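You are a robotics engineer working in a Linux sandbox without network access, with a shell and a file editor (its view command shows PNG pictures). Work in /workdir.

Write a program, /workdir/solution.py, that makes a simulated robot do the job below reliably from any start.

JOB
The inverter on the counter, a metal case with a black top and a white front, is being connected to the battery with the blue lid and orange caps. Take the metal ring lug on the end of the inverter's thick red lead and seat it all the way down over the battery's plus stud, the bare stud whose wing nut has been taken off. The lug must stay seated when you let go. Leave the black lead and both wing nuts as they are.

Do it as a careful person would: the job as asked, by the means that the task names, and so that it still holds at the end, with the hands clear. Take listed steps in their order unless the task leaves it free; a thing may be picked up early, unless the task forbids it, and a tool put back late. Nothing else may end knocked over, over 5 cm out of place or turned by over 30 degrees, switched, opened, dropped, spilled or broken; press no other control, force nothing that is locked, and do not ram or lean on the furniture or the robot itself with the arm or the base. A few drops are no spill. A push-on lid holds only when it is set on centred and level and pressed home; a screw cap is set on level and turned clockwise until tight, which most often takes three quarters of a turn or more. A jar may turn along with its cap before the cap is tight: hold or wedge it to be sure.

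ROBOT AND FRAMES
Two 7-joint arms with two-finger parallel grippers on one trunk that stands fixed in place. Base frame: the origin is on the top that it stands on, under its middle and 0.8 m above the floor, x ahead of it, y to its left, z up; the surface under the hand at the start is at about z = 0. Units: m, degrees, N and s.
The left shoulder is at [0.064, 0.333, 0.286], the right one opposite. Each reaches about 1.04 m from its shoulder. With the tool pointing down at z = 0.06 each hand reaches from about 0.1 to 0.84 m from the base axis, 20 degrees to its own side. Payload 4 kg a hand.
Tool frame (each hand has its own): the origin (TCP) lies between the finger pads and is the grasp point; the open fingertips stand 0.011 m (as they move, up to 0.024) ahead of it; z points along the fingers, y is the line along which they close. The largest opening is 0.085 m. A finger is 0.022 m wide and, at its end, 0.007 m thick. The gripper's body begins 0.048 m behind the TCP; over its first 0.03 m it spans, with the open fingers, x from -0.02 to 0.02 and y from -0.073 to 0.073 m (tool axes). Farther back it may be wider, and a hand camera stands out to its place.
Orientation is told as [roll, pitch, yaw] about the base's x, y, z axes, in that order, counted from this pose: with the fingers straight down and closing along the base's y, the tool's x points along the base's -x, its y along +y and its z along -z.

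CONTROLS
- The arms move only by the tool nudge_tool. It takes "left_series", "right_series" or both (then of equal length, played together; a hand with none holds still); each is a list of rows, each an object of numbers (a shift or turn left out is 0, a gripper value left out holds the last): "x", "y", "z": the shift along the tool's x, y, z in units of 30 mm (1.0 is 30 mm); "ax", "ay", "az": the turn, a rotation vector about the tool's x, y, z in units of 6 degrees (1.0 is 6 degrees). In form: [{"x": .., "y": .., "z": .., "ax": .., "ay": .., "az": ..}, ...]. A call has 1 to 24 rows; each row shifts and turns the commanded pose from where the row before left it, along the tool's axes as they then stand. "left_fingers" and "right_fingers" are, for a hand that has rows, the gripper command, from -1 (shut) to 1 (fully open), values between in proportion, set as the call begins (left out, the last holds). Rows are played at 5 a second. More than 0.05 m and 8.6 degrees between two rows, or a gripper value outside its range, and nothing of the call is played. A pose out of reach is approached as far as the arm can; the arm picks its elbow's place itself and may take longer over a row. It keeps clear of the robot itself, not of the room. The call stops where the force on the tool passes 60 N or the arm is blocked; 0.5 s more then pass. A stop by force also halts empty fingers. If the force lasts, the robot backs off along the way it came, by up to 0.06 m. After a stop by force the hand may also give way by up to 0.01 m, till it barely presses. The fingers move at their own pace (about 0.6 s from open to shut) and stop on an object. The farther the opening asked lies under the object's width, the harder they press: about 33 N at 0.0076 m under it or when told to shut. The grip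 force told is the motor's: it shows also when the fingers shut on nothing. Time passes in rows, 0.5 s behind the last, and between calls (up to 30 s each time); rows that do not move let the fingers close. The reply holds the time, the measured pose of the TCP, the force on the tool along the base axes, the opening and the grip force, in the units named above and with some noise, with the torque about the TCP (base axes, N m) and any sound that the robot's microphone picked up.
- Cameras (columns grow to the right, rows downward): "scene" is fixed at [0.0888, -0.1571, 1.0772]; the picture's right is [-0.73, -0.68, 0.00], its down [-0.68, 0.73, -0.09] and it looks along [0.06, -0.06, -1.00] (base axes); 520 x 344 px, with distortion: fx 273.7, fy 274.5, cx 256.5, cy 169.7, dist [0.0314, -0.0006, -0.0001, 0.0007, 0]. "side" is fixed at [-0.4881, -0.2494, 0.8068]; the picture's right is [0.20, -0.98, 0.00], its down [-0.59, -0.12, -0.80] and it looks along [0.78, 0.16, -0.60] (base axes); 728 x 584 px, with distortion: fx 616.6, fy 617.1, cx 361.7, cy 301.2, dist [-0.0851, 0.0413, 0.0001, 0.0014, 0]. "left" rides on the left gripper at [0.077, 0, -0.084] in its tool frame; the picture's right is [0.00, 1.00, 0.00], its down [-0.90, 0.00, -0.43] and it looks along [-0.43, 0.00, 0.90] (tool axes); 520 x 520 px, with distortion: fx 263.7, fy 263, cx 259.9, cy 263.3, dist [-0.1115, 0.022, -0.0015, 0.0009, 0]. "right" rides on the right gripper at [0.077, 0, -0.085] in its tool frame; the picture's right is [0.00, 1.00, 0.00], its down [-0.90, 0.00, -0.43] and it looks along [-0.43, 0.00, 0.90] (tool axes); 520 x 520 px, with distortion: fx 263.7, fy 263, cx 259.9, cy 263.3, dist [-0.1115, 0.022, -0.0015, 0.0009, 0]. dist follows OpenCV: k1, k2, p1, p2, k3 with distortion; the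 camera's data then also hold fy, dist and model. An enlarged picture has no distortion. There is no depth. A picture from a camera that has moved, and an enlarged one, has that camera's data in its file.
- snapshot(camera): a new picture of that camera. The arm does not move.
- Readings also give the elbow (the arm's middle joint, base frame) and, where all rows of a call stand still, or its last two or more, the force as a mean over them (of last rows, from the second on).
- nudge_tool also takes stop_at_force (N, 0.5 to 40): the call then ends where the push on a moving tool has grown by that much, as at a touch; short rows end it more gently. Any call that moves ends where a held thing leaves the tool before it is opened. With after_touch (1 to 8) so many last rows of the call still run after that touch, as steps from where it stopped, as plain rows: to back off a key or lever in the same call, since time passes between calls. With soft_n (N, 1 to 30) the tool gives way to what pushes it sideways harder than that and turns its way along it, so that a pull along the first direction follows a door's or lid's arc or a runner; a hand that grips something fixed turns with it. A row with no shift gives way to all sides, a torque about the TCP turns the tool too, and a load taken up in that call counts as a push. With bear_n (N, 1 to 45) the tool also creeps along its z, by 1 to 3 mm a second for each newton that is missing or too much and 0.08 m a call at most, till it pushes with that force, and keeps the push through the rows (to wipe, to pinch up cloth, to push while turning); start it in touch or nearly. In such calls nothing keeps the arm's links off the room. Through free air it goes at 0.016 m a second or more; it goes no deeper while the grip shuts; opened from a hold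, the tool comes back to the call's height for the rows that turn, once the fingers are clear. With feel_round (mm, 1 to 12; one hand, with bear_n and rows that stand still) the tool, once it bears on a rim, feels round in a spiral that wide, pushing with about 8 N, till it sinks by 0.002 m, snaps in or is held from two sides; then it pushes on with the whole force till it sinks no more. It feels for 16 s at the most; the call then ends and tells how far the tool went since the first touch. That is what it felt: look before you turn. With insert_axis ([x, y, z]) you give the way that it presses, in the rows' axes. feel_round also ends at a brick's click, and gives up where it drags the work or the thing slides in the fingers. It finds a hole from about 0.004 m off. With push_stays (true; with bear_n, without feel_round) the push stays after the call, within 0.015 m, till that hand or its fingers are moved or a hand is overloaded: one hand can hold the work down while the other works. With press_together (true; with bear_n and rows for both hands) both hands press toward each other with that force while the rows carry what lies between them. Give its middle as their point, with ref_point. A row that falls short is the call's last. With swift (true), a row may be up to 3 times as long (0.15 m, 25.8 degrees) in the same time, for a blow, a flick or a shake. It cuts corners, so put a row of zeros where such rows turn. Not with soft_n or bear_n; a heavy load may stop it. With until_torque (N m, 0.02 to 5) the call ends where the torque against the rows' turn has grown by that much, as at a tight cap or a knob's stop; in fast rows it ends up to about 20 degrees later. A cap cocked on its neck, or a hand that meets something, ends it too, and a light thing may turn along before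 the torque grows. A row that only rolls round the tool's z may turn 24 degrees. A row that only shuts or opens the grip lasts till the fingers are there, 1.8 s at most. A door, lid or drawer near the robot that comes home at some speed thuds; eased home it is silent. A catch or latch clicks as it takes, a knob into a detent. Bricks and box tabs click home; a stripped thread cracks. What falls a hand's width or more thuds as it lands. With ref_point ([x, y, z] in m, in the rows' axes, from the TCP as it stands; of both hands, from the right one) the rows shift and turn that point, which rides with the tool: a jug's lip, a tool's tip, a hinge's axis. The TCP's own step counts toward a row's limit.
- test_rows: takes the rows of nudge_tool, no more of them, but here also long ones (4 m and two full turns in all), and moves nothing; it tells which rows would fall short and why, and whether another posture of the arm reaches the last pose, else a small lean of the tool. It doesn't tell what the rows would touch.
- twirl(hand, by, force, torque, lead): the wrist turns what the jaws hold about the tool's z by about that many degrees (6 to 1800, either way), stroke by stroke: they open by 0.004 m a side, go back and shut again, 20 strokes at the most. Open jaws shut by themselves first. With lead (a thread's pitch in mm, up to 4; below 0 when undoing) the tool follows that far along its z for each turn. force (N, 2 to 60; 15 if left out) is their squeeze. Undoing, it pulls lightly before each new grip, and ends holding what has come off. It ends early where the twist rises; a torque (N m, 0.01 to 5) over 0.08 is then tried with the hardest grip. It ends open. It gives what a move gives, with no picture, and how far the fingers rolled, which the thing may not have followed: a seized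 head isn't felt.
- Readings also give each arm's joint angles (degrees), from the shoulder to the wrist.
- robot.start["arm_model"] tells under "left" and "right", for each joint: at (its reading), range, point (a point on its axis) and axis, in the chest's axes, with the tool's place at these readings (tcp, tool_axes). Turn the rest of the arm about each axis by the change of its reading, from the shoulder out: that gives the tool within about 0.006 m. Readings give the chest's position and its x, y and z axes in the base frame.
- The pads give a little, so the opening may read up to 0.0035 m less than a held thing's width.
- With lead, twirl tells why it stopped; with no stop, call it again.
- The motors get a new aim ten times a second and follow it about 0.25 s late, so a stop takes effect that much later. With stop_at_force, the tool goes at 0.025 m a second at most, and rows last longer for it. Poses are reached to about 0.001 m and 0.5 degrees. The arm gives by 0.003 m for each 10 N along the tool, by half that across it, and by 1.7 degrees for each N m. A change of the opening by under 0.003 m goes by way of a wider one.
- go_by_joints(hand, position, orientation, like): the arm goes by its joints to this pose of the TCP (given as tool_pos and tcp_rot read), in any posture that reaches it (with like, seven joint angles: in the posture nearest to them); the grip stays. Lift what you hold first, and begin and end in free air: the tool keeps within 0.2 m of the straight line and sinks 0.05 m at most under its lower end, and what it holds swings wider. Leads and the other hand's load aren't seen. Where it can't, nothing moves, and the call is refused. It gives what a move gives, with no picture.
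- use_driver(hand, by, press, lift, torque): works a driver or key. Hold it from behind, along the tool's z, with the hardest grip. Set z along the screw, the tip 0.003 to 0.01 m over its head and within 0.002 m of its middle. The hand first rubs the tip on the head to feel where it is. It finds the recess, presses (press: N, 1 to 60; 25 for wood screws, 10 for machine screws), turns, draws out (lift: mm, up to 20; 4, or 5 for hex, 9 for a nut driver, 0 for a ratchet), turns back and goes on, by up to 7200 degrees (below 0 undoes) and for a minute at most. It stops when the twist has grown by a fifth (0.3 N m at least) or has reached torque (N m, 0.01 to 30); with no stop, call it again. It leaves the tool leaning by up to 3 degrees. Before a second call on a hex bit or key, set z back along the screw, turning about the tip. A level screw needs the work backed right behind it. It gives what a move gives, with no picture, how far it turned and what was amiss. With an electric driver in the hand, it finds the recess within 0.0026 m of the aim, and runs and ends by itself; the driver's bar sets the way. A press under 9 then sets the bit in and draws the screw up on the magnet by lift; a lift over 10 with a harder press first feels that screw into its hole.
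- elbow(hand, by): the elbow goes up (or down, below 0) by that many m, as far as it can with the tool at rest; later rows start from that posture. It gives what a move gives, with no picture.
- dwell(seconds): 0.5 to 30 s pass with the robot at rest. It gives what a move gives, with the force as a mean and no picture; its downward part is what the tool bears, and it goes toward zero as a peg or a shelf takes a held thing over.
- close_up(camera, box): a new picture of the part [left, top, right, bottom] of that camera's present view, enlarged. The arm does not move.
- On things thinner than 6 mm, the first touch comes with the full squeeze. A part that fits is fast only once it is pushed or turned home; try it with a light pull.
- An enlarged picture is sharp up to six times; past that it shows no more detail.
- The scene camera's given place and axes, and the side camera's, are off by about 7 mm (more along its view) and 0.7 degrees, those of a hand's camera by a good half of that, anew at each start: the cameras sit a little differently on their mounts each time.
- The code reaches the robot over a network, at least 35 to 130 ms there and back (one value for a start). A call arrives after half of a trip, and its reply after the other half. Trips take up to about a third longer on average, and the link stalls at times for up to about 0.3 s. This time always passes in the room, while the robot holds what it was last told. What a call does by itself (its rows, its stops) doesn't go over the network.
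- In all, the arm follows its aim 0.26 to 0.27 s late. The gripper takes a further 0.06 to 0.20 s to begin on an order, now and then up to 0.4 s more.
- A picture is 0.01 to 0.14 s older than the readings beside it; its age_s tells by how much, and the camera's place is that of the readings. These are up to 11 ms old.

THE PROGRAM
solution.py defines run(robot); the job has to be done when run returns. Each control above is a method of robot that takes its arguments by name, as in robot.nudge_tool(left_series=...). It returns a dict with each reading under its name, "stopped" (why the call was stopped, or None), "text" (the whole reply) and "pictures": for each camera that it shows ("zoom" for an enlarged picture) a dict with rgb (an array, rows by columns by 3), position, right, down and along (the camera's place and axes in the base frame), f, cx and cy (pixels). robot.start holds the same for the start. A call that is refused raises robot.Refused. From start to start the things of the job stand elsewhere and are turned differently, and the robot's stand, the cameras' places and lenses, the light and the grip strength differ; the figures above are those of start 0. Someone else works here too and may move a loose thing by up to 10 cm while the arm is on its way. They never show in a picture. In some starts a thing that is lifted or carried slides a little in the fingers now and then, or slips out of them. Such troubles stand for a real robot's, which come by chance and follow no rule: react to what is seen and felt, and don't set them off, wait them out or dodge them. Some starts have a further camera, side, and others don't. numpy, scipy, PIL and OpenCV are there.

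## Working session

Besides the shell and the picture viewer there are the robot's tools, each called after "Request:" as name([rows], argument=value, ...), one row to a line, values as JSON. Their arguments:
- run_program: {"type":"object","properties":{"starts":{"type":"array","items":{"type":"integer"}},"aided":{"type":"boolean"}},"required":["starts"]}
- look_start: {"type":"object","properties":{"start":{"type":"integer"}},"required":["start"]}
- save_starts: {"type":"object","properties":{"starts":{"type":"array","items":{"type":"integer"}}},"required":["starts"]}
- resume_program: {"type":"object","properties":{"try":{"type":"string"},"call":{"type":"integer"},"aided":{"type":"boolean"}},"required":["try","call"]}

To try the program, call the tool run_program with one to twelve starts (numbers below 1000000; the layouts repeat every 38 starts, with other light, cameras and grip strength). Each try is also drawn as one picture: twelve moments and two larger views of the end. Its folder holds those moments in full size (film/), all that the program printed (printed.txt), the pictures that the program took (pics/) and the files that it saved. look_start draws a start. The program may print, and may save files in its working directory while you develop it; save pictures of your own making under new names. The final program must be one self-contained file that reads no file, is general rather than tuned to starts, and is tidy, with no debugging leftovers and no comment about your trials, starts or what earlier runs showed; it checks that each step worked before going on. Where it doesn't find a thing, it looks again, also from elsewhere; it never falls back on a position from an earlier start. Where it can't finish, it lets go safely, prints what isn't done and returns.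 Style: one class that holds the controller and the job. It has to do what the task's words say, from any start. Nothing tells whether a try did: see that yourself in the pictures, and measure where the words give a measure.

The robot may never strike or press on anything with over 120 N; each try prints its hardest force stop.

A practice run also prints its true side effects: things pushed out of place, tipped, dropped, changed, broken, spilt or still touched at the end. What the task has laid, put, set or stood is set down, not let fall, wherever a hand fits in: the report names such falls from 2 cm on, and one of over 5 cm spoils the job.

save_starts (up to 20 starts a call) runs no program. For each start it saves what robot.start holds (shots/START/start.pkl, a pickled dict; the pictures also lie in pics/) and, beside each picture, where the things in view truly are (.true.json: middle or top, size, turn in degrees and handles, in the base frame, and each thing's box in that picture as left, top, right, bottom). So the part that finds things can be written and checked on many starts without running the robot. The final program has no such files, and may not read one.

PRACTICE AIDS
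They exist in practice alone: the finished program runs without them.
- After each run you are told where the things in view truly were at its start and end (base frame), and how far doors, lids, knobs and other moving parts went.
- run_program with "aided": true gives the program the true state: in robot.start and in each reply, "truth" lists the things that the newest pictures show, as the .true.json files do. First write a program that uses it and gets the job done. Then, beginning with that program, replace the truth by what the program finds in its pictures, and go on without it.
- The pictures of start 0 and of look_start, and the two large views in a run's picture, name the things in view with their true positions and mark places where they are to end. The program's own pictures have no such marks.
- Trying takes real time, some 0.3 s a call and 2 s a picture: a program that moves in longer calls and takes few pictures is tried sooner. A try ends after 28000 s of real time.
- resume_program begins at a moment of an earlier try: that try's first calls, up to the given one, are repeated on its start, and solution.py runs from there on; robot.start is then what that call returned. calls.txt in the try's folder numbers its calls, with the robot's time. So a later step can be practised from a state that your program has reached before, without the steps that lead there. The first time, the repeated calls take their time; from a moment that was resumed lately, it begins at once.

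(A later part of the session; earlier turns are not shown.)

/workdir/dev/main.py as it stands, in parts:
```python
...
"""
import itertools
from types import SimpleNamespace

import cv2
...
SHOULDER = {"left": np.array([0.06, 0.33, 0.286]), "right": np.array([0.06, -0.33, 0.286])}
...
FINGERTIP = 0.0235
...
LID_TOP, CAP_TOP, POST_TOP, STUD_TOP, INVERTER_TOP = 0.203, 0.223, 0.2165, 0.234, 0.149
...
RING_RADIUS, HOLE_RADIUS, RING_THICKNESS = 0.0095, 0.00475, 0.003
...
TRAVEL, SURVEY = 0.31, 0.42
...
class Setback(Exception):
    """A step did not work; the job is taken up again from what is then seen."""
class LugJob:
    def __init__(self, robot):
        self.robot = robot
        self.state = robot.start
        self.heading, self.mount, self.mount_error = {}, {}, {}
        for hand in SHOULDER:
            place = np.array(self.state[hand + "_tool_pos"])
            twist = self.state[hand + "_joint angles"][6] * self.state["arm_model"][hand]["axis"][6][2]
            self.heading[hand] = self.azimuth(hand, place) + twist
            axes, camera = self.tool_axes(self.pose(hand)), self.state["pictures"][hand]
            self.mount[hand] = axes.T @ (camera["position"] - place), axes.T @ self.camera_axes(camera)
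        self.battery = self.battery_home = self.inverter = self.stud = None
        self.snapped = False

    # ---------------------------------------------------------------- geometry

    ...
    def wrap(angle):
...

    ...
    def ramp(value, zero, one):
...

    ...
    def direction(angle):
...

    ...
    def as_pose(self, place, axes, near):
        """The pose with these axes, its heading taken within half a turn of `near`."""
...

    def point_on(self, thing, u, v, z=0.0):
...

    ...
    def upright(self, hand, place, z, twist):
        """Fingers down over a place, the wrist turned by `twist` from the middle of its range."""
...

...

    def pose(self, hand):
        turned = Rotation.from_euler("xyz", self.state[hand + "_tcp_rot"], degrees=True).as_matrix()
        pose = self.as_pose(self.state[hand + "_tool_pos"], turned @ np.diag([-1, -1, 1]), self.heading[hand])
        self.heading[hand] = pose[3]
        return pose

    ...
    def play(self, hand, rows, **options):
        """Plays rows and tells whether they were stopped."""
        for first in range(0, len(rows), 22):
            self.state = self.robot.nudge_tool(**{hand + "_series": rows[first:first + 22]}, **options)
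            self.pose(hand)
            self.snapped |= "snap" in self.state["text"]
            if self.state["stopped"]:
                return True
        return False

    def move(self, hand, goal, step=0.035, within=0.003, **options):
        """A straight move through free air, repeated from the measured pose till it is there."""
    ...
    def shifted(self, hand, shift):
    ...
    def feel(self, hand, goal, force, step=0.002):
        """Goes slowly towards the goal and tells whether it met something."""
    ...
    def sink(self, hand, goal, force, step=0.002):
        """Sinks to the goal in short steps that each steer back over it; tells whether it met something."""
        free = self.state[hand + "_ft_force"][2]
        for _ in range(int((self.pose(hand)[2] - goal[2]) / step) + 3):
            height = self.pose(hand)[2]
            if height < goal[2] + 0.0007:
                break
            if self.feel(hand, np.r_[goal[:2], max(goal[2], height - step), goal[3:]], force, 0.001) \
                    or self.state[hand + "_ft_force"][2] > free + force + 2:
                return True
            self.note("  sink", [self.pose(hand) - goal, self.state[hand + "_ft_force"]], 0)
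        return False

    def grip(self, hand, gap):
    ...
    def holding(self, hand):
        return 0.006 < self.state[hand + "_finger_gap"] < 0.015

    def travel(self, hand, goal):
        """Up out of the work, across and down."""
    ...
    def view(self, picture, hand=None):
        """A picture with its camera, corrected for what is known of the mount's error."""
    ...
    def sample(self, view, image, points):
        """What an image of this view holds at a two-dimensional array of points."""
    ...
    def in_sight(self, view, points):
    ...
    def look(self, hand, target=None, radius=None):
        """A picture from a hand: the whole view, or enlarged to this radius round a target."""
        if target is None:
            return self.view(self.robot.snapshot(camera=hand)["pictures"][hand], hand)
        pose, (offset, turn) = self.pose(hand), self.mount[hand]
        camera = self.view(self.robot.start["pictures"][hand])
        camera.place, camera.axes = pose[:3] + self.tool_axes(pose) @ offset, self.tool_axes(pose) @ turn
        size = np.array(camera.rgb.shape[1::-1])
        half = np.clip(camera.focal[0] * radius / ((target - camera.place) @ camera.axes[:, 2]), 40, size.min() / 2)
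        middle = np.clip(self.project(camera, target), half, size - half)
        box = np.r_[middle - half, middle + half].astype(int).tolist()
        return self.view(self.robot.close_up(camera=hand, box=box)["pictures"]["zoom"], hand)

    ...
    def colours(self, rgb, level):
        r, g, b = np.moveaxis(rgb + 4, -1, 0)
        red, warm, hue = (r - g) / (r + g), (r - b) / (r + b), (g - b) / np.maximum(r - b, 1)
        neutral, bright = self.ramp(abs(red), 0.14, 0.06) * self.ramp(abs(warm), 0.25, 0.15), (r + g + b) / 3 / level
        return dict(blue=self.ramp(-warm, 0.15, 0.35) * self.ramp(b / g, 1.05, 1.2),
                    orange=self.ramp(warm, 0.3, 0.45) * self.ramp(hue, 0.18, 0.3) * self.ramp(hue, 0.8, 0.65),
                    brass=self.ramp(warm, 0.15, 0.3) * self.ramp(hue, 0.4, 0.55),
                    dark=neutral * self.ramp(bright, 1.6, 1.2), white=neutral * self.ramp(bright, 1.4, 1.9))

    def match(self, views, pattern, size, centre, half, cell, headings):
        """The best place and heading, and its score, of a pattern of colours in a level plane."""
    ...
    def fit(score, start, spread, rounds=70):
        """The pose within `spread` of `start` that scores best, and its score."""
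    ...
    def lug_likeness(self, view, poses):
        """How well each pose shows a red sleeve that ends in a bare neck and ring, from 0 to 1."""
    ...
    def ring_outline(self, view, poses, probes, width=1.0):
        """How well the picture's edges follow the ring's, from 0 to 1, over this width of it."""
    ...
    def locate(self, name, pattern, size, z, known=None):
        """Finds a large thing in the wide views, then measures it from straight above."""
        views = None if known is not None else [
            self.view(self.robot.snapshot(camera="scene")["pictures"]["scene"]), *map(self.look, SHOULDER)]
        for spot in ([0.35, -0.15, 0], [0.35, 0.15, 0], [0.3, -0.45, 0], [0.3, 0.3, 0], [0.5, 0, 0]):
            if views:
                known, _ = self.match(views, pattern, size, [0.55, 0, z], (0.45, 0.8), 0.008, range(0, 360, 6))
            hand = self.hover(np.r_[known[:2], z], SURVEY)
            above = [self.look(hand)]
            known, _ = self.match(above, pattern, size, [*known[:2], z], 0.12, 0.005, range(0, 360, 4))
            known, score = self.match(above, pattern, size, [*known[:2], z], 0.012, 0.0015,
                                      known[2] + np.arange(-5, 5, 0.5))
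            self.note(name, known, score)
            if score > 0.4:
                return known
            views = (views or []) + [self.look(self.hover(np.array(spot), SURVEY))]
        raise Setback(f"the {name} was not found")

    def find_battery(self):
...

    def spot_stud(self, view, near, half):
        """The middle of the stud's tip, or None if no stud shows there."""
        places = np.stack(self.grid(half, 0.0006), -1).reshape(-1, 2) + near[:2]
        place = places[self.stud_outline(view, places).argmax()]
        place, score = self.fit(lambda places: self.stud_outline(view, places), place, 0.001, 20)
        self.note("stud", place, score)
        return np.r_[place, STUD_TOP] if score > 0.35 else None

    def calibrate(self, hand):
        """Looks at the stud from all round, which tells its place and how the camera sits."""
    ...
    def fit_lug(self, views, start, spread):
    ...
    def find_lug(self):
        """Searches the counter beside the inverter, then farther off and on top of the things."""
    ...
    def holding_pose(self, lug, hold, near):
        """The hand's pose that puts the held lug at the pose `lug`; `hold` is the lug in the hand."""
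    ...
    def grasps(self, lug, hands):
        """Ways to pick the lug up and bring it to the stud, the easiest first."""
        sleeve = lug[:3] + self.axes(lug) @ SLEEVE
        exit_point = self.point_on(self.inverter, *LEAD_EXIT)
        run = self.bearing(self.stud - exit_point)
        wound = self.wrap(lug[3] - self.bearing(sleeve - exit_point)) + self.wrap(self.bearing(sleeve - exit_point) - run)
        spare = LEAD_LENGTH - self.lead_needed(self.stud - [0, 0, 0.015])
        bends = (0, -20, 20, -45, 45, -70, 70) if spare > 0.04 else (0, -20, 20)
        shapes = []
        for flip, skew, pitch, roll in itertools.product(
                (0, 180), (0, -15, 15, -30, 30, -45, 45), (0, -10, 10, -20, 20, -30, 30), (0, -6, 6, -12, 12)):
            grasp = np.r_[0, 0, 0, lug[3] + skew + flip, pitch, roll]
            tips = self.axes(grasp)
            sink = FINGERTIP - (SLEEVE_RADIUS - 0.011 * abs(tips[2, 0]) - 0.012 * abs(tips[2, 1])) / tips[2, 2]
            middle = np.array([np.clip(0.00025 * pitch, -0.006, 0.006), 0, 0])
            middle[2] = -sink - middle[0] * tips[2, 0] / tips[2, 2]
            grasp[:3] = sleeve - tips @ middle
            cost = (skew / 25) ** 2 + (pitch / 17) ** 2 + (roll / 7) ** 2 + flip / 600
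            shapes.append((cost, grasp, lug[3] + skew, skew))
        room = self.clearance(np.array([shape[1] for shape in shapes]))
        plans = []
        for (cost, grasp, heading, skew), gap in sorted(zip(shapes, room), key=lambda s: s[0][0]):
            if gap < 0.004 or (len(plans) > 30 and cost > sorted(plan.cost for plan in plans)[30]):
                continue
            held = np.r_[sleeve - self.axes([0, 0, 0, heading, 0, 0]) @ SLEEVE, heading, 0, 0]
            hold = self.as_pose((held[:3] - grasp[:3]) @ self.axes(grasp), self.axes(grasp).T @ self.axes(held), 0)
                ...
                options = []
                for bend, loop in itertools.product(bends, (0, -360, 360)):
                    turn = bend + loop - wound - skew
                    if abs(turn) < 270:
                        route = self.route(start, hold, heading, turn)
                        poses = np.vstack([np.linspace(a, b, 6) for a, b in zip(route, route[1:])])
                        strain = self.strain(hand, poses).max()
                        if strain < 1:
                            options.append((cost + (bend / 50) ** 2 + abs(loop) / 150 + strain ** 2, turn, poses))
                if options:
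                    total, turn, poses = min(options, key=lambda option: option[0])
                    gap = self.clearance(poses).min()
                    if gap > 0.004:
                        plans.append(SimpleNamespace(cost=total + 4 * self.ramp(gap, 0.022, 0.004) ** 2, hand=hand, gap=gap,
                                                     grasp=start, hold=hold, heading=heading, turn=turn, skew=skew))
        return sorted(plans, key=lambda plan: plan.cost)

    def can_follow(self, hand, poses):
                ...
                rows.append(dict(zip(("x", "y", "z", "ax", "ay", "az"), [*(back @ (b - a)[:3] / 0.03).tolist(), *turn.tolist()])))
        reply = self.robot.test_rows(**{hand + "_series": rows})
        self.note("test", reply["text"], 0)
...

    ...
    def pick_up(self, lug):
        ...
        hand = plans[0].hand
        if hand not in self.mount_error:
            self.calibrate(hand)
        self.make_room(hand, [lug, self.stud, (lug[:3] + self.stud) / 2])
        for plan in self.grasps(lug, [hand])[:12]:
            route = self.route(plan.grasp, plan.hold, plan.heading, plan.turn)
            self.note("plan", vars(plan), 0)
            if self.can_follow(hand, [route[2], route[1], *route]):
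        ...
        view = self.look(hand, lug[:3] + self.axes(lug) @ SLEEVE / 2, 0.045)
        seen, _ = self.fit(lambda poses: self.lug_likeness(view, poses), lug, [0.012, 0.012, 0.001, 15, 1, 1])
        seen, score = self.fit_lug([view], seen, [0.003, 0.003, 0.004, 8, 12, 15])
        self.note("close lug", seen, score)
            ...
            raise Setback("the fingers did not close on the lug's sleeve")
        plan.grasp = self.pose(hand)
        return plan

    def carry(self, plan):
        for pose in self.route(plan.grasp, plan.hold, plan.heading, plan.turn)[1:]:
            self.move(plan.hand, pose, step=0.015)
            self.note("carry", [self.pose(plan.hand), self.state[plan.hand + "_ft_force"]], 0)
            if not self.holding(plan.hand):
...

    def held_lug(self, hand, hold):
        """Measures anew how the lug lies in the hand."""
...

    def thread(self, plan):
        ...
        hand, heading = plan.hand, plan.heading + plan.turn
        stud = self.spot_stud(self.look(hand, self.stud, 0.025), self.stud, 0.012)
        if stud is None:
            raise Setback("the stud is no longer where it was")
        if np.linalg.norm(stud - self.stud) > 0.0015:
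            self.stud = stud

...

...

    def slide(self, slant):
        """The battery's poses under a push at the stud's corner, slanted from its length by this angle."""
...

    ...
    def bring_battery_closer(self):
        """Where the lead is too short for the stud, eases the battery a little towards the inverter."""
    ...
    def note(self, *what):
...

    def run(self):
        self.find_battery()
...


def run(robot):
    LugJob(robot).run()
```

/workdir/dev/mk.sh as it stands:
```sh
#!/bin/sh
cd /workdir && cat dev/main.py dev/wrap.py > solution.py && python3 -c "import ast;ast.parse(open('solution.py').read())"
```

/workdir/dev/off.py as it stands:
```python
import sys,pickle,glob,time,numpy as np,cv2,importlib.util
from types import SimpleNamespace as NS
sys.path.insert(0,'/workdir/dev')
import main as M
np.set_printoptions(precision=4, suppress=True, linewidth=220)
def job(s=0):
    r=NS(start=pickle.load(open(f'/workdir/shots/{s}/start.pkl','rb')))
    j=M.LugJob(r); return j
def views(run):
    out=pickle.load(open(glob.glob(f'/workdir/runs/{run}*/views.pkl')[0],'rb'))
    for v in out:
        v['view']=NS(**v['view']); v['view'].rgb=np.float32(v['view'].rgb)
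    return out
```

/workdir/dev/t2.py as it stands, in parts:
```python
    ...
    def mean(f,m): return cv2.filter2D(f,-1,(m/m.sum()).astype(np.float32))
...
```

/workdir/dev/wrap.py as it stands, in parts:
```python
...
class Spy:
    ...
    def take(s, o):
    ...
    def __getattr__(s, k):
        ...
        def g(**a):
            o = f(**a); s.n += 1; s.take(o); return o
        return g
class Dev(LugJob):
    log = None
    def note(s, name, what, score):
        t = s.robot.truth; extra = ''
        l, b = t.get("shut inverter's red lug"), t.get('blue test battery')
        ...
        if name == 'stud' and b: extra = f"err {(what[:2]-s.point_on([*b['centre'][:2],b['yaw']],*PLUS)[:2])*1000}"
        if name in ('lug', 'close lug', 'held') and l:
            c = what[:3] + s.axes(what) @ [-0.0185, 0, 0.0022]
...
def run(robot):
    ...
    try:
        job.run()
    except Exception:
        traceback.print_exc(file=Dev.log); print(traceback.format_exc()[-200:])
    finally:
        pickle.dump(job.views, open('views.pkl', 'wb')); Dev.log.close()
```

```bash
cd /workdir; python3 - <<'E'
import sys; sys.path.insert(0,'dev')
from off import *
import json
vs=views('015_start3'); j=job(3)
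print([(v['n'],v['who']) for v in vs])
v=[v for v in vs if v['who']=='locate'][0]['view']
c=j.colours(v.rgb,np.median(v.rgb.mean(2)))
im=np.hstack([v.rgb]+[np.dstack([c[k]*255]*3) for k in ('blue','orange')])
cv2.imwrite('/tmp/m.png',im[...,::-1])
names=set()
for s in range(38):
    for f in glob.glob(f'shots/{s}/**/*.true.json',recursive=True):
        t=json.load(open(f)); t=t['things'] if isinstance(t,dict) else t
        for x in t:
            if 'wing' in x['name'] and 'black' not in x['name'] and (s,x['name']) not in names: names.add((s,x['name'])); print(s,x['name'],x['centre'],end='; ')
E
```

```text
[(2, 'locate'), (3, 'locate'), (8, 'locate'), (11, 'locate'), (14, 'locate'), (17, 'locate'), (20, 'locate'), (22, 'locate'), (24, 'locate'), (28, 'locate'), (30, 'locate'), (33, 'locate')][ WARN:0@1.810] global loadsave.cpp:1063 imwrite_ Unsupported depth image for selected encoder is fallbacked to CV_8U.
```

View /tmp/m.png

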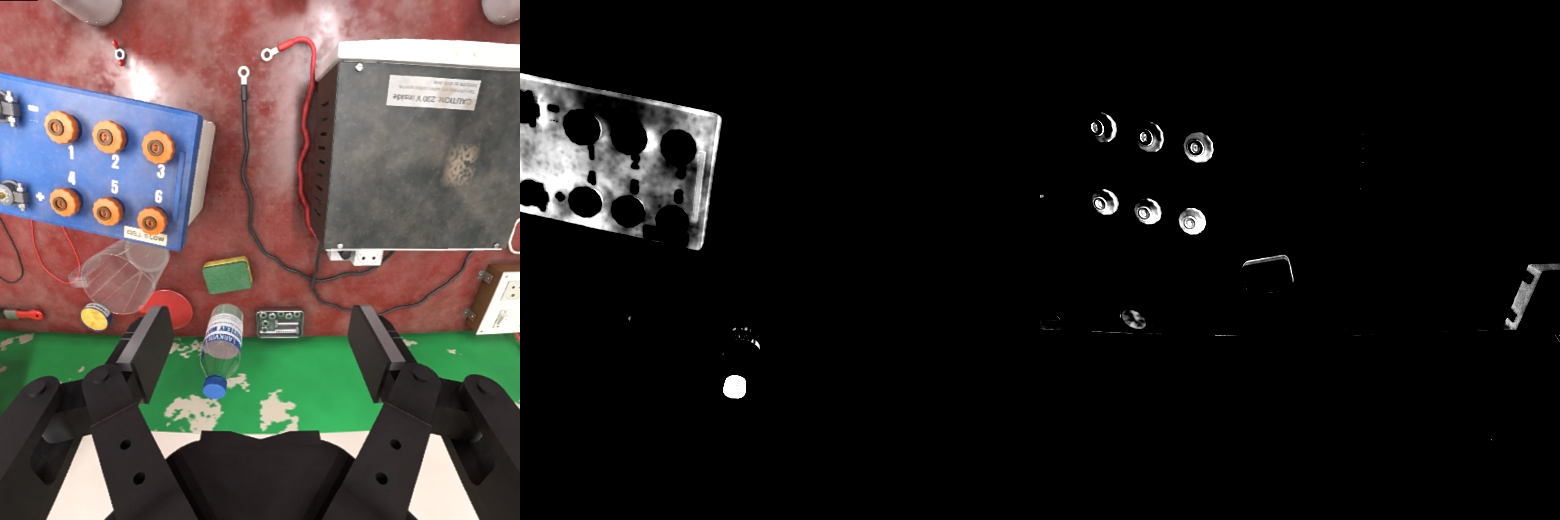

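```bash
cd /workdir; ls shots/3 shots/3/pics; python3 - <<'E'
import sys; sys.path.insert(0,'dev')
from off import *
import json
def truth(s):
    out={}
    for f in glob.glob(f'shots/{s}/**/*.true.json',recursive=True):
        t=json.load(open(f)); t=t['things'] if isinstance(t,dict) else t
        for x in t: out[x['name']]=x
    return out
rows=[]
for s in range(40):
    j=job(s); t=truth(s); b=t.get('blue test battery')
    if not b: continue
    B=np.r_[b['centre'][:2],b['yaw']]
    for cam in ('left','right','scene'):
        v=j.view(j.robot.start['pictures'][cam],cam if cam!='scene' else None)
        lid=np.array([[j.point_on(B,u,w,0.203) for u in np.linspace(-0.06,0.11,8) for w in (-0.07,0.07,0.012)]])
        cap=np.array([[j.point_on(B,a+du,c+dv,0.222) for a,c in M.CAPS for du,dv in((0.009,0),(-0.009,0),(0,0.009),(0,-0.009))]])
        r=[]
        for P in (lid,cap):
            ok=j.in_sight(v,P)[0]
            if ok.sum()<12: r+= [np.nan]*3; continue
            R,G,Bl=(j.sample(v,v.rgb,P)[0][ok]+4).T
            r+=[np.median((R-Bl)/(R+Bl)),np.median(Bl/G),np.median((G-Bl)/np.maximum(R-Bl,1))]
        rows.append(r)
rows=np.array(rows); good=(rows[:,0]<-0.05)&(rows[:,3]>0.1)
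print(good.sum(),np.isfinite(rows[:,0]).sum())
print(np.percentile(rows[good],[0,5,25,50,75,95,100],axis=0))
print(sorted(truth(3)))
E
```

```text
shots/3:
pics
start.pkl

shots/3/pics:
000_left.json
000_left.png
000_left.true.json
000_right.json
000_right.png
000_right.true.json
000_scene.json
000_scene.png
000_scene.true.json
000_side.json
000_side.png
000_side.true.json
95 107
[[ -0.3634   1.0669 -67.4258   0.1063   0.4822 -11.8909]
 [ -0.3204   1.284  -62.2242   0.1917   0.5361   0.1026]
 [ -0.2807   1.3365 -52.6238   0.3358   0.5879   0.3702]
 [ -0.2533   1.365  -45.1934   0.3936   0.6357   0.4371]
 [ -0.2285   1.4016 -37.6943   0.4393   0.6862   0.4738]
 [ -0.1746   1.4716 -26.5779   0.5162   0.9266   0.5213]
 [ -0.1179   1.5308 -15.9004   0.5395   1.0339   0.731 ]]
['black wing nut', 'blue test battery', 'bottom left small parts cabinet drawer', 'nut', 'orange vent cap of cell 1', 'orange vent cap of cell 2', 'orange vent cap of cell 3', 'orange vent cap of cell 4', 'orange vent cap of cell 5', 'orange vent cap of cell 6', 'second left small parts cabinet drawer', "shut inverter's cover screw", "shut inverter's red lug", 'third left small parts cabinet drawer', 'top left small parts cabinet drawer']
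```

```bash
cd /workdir; cp dev/main.py dev/main_v1.py; python3 - <<'E'
s=open('dev/main.py').read()
def rep(a,b,n=1):
    global s
    assert s.count(a)==n,(a,s.count(a)); s=s.replace(a,b)
rep("import itertools\n","import itertools\nimport re\n")
rep("""        self.snapped = False

    # ---------------------------------------------------------------- geometry""","""        self.trail = []
        self.threaded = self.snapped = False

    # ---------------------------------------------------------------- geometry""")
rep("""    def pose(self, hand):
        turned""",'''    def call(self, control, **arguments):
        """Uses a control, and listens for the ring snapping home or popping off."""
        reply = getattr(self.robot, control)(**arguments)
        for sound in re.findall(r"\\b(snap|pop)\\b", reply["text"]):
            self.snapped = sound == "snap"
        return reply

    def pose(self, hand):
        turned''')
rep("""self.robot.nudge_tool(**{hand + "_series": rows[first:first + 22]}, **options)
            self.pose(hand)
            self.snapped |= "snap" in self.state["text"]
""","""self.call("nudge_tool", **{hand + "_series": rows[first:first + 22]}, **options)
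            self.pose(hand)
""")
rep("""            self.note("  sink", [self.pose(hand) - goal, self.state[hand + "_ft_force"]], 0)
""","")
rep("""        return 0.006 < self.state[hand + "_finger_gap"] < 0.015
""","""        return 0.006 < self.state[hand + "_finger_gap"] < 0.015 and self.state[hand + "_finger_force"] > 5
""")
rep('self.robot.snapshot(camera=hand)','self.call("snapshot", camera=hand)')
rep('self.robot.close_up(camera=hand, box=box)','self.call("close_up", camera=hand, box=box)')
rep('self.robot.snapshot(camera="scene")','self.call("snapshot", camera="scene")')
rep('self.robot.test_rows(**','self.call("test_rows", **')
rep("blue=self.ramp(-warm, 0.15, 0.35) * self.ramp(b / g, 1.05, 1.2)","blue=self.ramp(-warm, 0.06, 0.18) * self.ramp(b / g, 1.08, 1.2)")
rep("orange=self.ramp(warm, 0.3, 0.45)","orange=self.ramp(warm, 0.14, 0.28)")
rep("""        bends = (0, -20, 20, -45, 45, -70, 70) if spare > 0.04 else (0, -20, 20)
""","""        leeway = 90 * self.ramp(spare, 0.01, 0.07)
        natural = np.clip(0.6 * wound, -leeway, leeway)
        bends = [bend for bend in natural + np.array([0, -20, 20, -45, 45, -75, 75]) if abs(bend) < leeway + 21]
""")
rep("(roll / 7) ** 2 + flip / 600","(roll / 7) ** 2 + flip / 180")
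rep("cost + (bend / 50) ** 2 +","cost + ((bend - natural) / 60) ** 2 +")
rep("[0.003, 0.003, 0.004, 8, 12, 15])","[0.003, 0.003, 0.0005, 8, 8, 15])")
rep("lug, [0.012, 0.012, 0.001, 15, 1, 1])","lug, [0.012, 0.012, 0.0002, 15, 1, 1])")
rep("""        plan.grasp = self.pose(hand)
        return plan
""","""        plan.grasp = self.pose(hand)
        self.trail = [plan.grasp]
        return plan
""")
rep("""            self.move(plan.hand, pose, step=0.015)
""","""            self.move(plan.hand, pose, step=0.005, stop_at_force=14)
            self.trail.append(pose)
""")
a=s.index("    def held_lug"); b=s.index("    def slide")
s=s[:a]+'''    def held_lug(self, hand, hold, top=None):
        """Measures anew how the lug lies in the hand; `top` is the ring's height where touch has told it."""
        pose = self.pose(hand)
        axes = self.axes(pose)
        guess = self.as_pose(pose[:3] + axes @ hold[:3], axes @ self.axes(hold), 0)
        view = self.look(hand, guess[:3], 0.025)
        width, free = 0.012 if hold[0] < 0 else 1, np.ones(6)
        if top is not None:
            guess[2], free[2] = top, 0.05
        for reach, tilt in ((0.006, 15), (0.015, 35)):
            lug, _ = self.fit(lambda poses: self.ring_outline(view, poses, (0.0006, 0.0015), width),
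                              guess, free * [reach, reach, reach, 1, tilt, tilt])
            lug, score = self.fit(lambda poses: self.ring_outline(view, poses, (0.00015, 0.0004), width),
                                  lug, free * [0.003, 0.003, 0.004, 1, 10, 10])
            self.note("held", lug, score)
            if score > 0.45:
                return self.as_pose((lug[:3] - pose[:3]) @ axes, axes.T @ self.axes(lug), 0)
        raise Setback("the ring is not seen in the hand")

    def thread(self, plan):
        """Lowers the ring over the stud and lets go of it on the post."""
        hand, heading = plan.hand, plan.heading + plan.turn
        stud = self.spot_stud(self.look(hand, self.stud, 0.025), self.stud, 0.012)
        if stud is None:
            raise Setback("the stud is no longer where it was")
        if np.linalg.norm(stud - self.stud) > 0.0015:
            self.stud = stud

        def ring_at(height, aside=0):
            place = np.r_[self.stud[:2], height + RING_THICKNESS] + aside
            return self.holding_pose(np.r_[place, heading, 0, 0], plan.hold, self.pose(hand)[3])

        plan.hold = self.held_lug(hand, plan.hold)
        self.trail.append(ring_at(STUD_TOP + 0.012))
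        self.move(hand, self.trail[-1], step=0.005, within=0.0015, stop_at_force=14)
        self.note("over", [self.pose(hand) - self.trail[-1], self.state[hand + "_ft_force"]], 0)
        plan.hold = self.held_lug(hand, plan.hold)
        for aside in [0, 0, 0] + [0.0012 * self.direction(heading + angle) for angle in (0, 180, 90, 270)]:
            self.move(hand, ring_at(STUD_TOP + 0.008, aside), step=0.004, within=0.0015)
            met = self.sink(hand, ring_at(STUD_TOP - 0.007, aside), 3)
            self.note("down", [met, self.pose(hand) - ring_at(STUD_TOP, aside), self.state[hand + "_ft_force"]], 0)
            on_tip = self.pose(hand)[2] > ring_at(STUD_TOP - 0.0045)[2]
            plan.hold = self.held_lug(hand, plan.hold, STUD_TOP + RING_THICKNESS if on_tip else None)
            miss = self.pose(hand) - ring_at(STUD_TOP)
            self.note("miss", miss, 0)
            if miss[2] < -0.003 and np.linalg.norm(miss[:2]) < 0.004:
                break
            self.move(hand, self.shifted(hand, [0, 0, 0.006 - miss[2]]), step=0.004)
            plan.hold = self.held_lug(hand, plan.hold) if not on_tip else plan.hold
        else:
            raise Setback("the ring did not go over the stud")
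        self.sink(hand, np.r_[self.pose(hand)[:2], ring_at(POST_TOP - 0.003)[2:]], 5, 0.004)
        self.note("seated", [self.pose(hand) - ring_at(POST_TOP), self.state[hand + "_ft_force"], self.snapped], 0)
        self.grip(hand, 0.016)
        self.grip(hand, 0.035)
        self.threaded = True
        self.move(hand, self.shifted(hand, [0, 0, 0.04]), step=0.004)

    def press_home(self, hand):
        """Presses the ring down with a fingertip on either side of the stud; tells whether it was there."""
        above = self.upright(hand, self.stud, STUD_TOP + FINGERTIP + 0.015, 0)
        self.travel(hand, above)
        self.grip(hand, 0.012)
        self.sink(hand, above - [0, 0, 0.02, 0, 0, 0], 5, 0.004)
        self.feel(hand, np.r_[above[:2], POST_TOP + FINGERTIP - 0.006, above[3:]], 14, 0.001)
        height = self.pose(hand)[2] - FINGERTIP - POST_TOP
        self.note("pressed", [height, self.pose(hand) - above, self.state[hand + "_ft_force"], self.snapped], 0)
        self.move(hand, above, step=0.004)

    def lug_on_stud(self, hand):
        """The pose of a lug whose ring is on the stud, seen from two sides, or None."""
        self.grip(hand, 0.06)
        views = []
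        for twist in (-45, 45):
            self.travel(hand, self.upright(hand, self.stud, TRAVEL - 0.01, twist))
            views.append(self.look(hand, self.stud - [0, 0, 0.012], 0.055))
        middle = np.r_[self.stud[:2], POST_TOP + 0.009, 0, 0, 0]
        lug, _ = self.fit(lambda poses: np.mean([self.lug_likeness(view, poses) for view in views], 0),
                          middle, [0.001, 0.001, 0.007, 180, 30, 1])
        lug, score = self.fit_lug(views, np.r_[middle[:3], lug[3], 0, 0], [0.002, 0.002, 0.008, 12, 35, 35])
        self.note("on stud", lug, score)
        return lug if score > 0.3 else None

    def seat(self, hand):
        """Presses the ring home till it stays there, flat on the post, with the hand away."""
        for _ in range(4):
            self.press_home(hand)
            lug = self.lug_on_stud(hand)
            if lug is None and not self.snapped:
                self.threaded = False
                raise Setback("the ring came off the stud")
            if self.snapped and (lug is None or lug[2] < POST_TOP + RING_THICKNESS + 0.003):
                return
        raise Setback("the ring does not stay down on the post")

'''+s[b:]
a=s.index("    def run(self):"); b=s.index("def run(robot)")
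s=s[:a]+'''    def let_go(self):
        """Sets a held lug down where it was picked up, and raises the hands out of the work."""
        for hand in SHOULDER:
            if self.trail and self.holding(hand):
                for pose in self.trail[:0:-1]:
                    self.play(hand, self.rows(self.pose(hand), pose, 0.012))
                self.feel(hand, self.trail[0], 5)
            if self.state[hand + "_finger_force"] > 5:
                self.grip(hand, max(0.022, self.state[hand + "_finger_gap"] + 0.008))
            if self.pose(hand)[2] < TRAVEL - 0.02:
                self.play(hand, self.rows(self.pose(hand), np.r_[self.pose(hand)[:2], TRAVEL, self.pose(hand)[3:]], 0.02))
        self.trail = []

    def attempt(self):
        if not self.threaded:
            self.find_battery()
            if self.inverter is None:
                self.battery_home = self.battery
                self.inverter = self.locate("inverter", self.inverter_pattern, 0.26, INVERTER_TOP)
            self.bring_battery_closer()
            plan = self.pick_up(self.find_lug())
            self.hand = plan.hand
            self.carry(plan)
            self.thread(plan)
        self.seat(self.hand)

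    def run(self):
        for _ in range(2):
            try:
                self.attempt()
                print("Done: the red lug is seated on the plus stud.")
                return
            except (Setback, self.robot.Refused) as setback:
                reason = setback
                self.note("SETBACK", str(setback), 0)
                self.let_go()
        print(f"Not done: the red lug is not seated on the plus stud, as {reason}.")


'''+s[b:]
rep("self.battery = self.battery_home = self.inverter = self.stud = None","self.battery = self.battery_home = self.inverter = self.stud = self.hand = None")
rep("""        if hand not in self.mount_error:
            self.calibrate(hand)
""","""        if hand not in self.mount_error:
            self.calibrate(hand)
        else:
            self.travel(hand, self.upright(hand, self.stud, TRAVEL - 0.02, 0))
            self.stud = self.spot_stud(self.look(hand, self.stud, 0.03), self.stud, 0.018, True)
""")
rep("""    def spot_stud(self, view, near, half):""","""    def spot_stud(self, view, near, half, needed=False):""")
rep("""        return np.r_[place, STUD_TOP] if score > 0.35 else None
""","""        if score < 0.35 and needed:
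            raise Setback("the plus stud is not where it was")
        return np.r_[place, STUD_TOP] if score > 0.35 else None
""")
rep("""self.stud, 0.012)
        if stud is None:
            raise Setback("the stud is no longer where it was")
""","""self.stud, 0.012, True)
""")
open('dev/main.py','w').write(s)
E
python3 - <<'E'
import sys; sys.path.insert(0,'/workdir/dev')
from off import *
for run,s in (('015_start3',3),('015_start0',0),('015_start15',15),('014_start2',2)):
    vs=views(run); j=job(s)
    v=[v for v in vs if v['who']=='locate'][2]; b=v['truth']['blue test battery']
    k,_=j.match([v['view']],j.battery_pattern,0.19,[*b['centre'][:2],M.CAP_TOP-0.008],0.12,0.005,range(0,360,4))
    k,sc=j.match([v['view']],j.battery_pattern,0.19,[*k[:2],M.CAP_TOP-0.008],0.012,0.0015,k[2]+np.arange(-5,5,.5))
    print(run,k,sc,b['centre'],b['yaw'])
for run,s in (('015_start0',0),('014_start2',2)):
    vs=views(run); j=job(s); V=[v['view'] for v in vs[-2:]]; j.stud=vs[-1]['stud']
    middle = np.r_[j.stud[:2], M.POST_TOP + 0.009, 0, 0, 0]
    lug, s1 = j.fit(lambda poses: np.mean([j.lug_likeness(view, poses) for view in V], 0), middle, [0.001, 0.001, 0.007, 180, 30, 1])
    print(lug,s1, j.fit_lug(V, np.r_[middle[:3], lug[3], 0, 0], [0.002, 0.002, 0.008, 12, 35, 35]), vs[-1]['truth']["shut inverter's red lug"])
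E
```

```text
015_start3 [ 0.3135 -0.276  76.    ] 0.7451184391975403 [0.315, -0.279, 0.117] 76.0
015_start0 [  0.3005  -0.2645 269.5   ] 0.8319132924079895 [0.302, -0.263, 0.117] -90.0
015_start15 [ 0.308 -0.294 70.   ] 0.808175265789032 [0.308, -0.299, 0.117] 70.0
014_start2 [  0.3235  -0.2915 270.    ] 0.8046268820762634 [0.32, -0.29, 0.117] -90.0
[  0.2525  -0.1643   0.2229 159.535   18.0123  -0.9938] 0.5461056232452393 (array([  0.2523,  -0.1637,   0.2227, 156.9676,  13.2935,  17.822 ]), np.float64(0.5094555337727732)) {'name': "shut inverter's red lug", 'centre': [0.268, -0.171, 0.23], 'size': [0.056, 0.019, 0.01], 'yaw': 156.0, 'tilt': 25, 'foot_top_z': [0.215, 0.245]}
[  0.2685  -0.1919   0.224  -60.9541 -10.1923  -0.9666] 0.23889108002185822 (array([  0.2706,  -0.1933,   0.2278, -57.312 , -16.1412,  -1.1429]), np.float64(0.32657875662944236)) {'name': "shut inverter's red lug", 'centre': [0.26, -0.175, 0.222], 'size': [0.056, 0.019, 0.01], 'yaw': -56.0, 'tilt': 25, 'foot_top_z': [0.208, 0.235]}
```

```bash
cd /workdir; python3 - <<'E'
s=open('dev/main.py').read()
s=s.replace("(lug is None or lug[2] < POST_TOP + RING_THICKNESS + 0.003)","(lug is None or np.hypot(*lug[4:]) < 12)")
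s=s.replace("            if score > 0.4:\n                return known","            if score > 0.45:\n                return known")
open('dev/main.py','w').write(s)
s=open('dev/wrap.py').read()
s=s.replace("if name in ('lug', 'close lug', 'held') and l:","if name == 'plan': what = f\"{what['hand']} cost {what['cost']:.1f} gap {what['gap']:.3f} grasp {what['grasp']} flip {what['hold'][0] < 0} skew {what['skew']} turn {what['turn']:.0f}\"\n        if name in ('lug', 'close lug', 'held', 'on stud') and l:")
s=s.replace("""        job.run()
""","""        job.run()
        l = job.robot.truth.get("shut inverter's red lug")
        job.note('END', f"snapped {job.snapped} {l and (l['centre'], l['yaw'], l['tilt'])}", 0)
""")
s=s.replace("s.n += 1; s.take(o); return o","s.n += 1; s.take(o)\n            for x in o['text'].split('\\n'):\n                if x.startswith('heard'): print(f'[{s.n}]', x, file=Dev.log)\n            if o.get('stopped') and 'push' not in o['stopped']: print(f'[{s.n}] stopped', o['stopped'][:150], file=Dev.log)\n            return o")
open('dev/wrap.py','w').write(s)
E
cat > dev/sm.sh <<'E'
#!/bin/bash
# sm.sh run : key lines only
for d in /workdir/runs/$1*; do echo "== $(basename $d) $(tail -1 $d/printed.txt | cut -c1-100)"; grep -E "${2:-SETBACK|END|heard|stopped|Error|plan:|pressed|down:|on stud}" $d/log.txt | sed -e 's/np.float64//g; s/array//g; s/  */ /g; s/\[ /[/g; s/ | 0 $//' | cut -c1-${3:-170}; done
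E
chmod +x dev/sm.sh; sh dev/mk.sh
```

```text
(no output)
```

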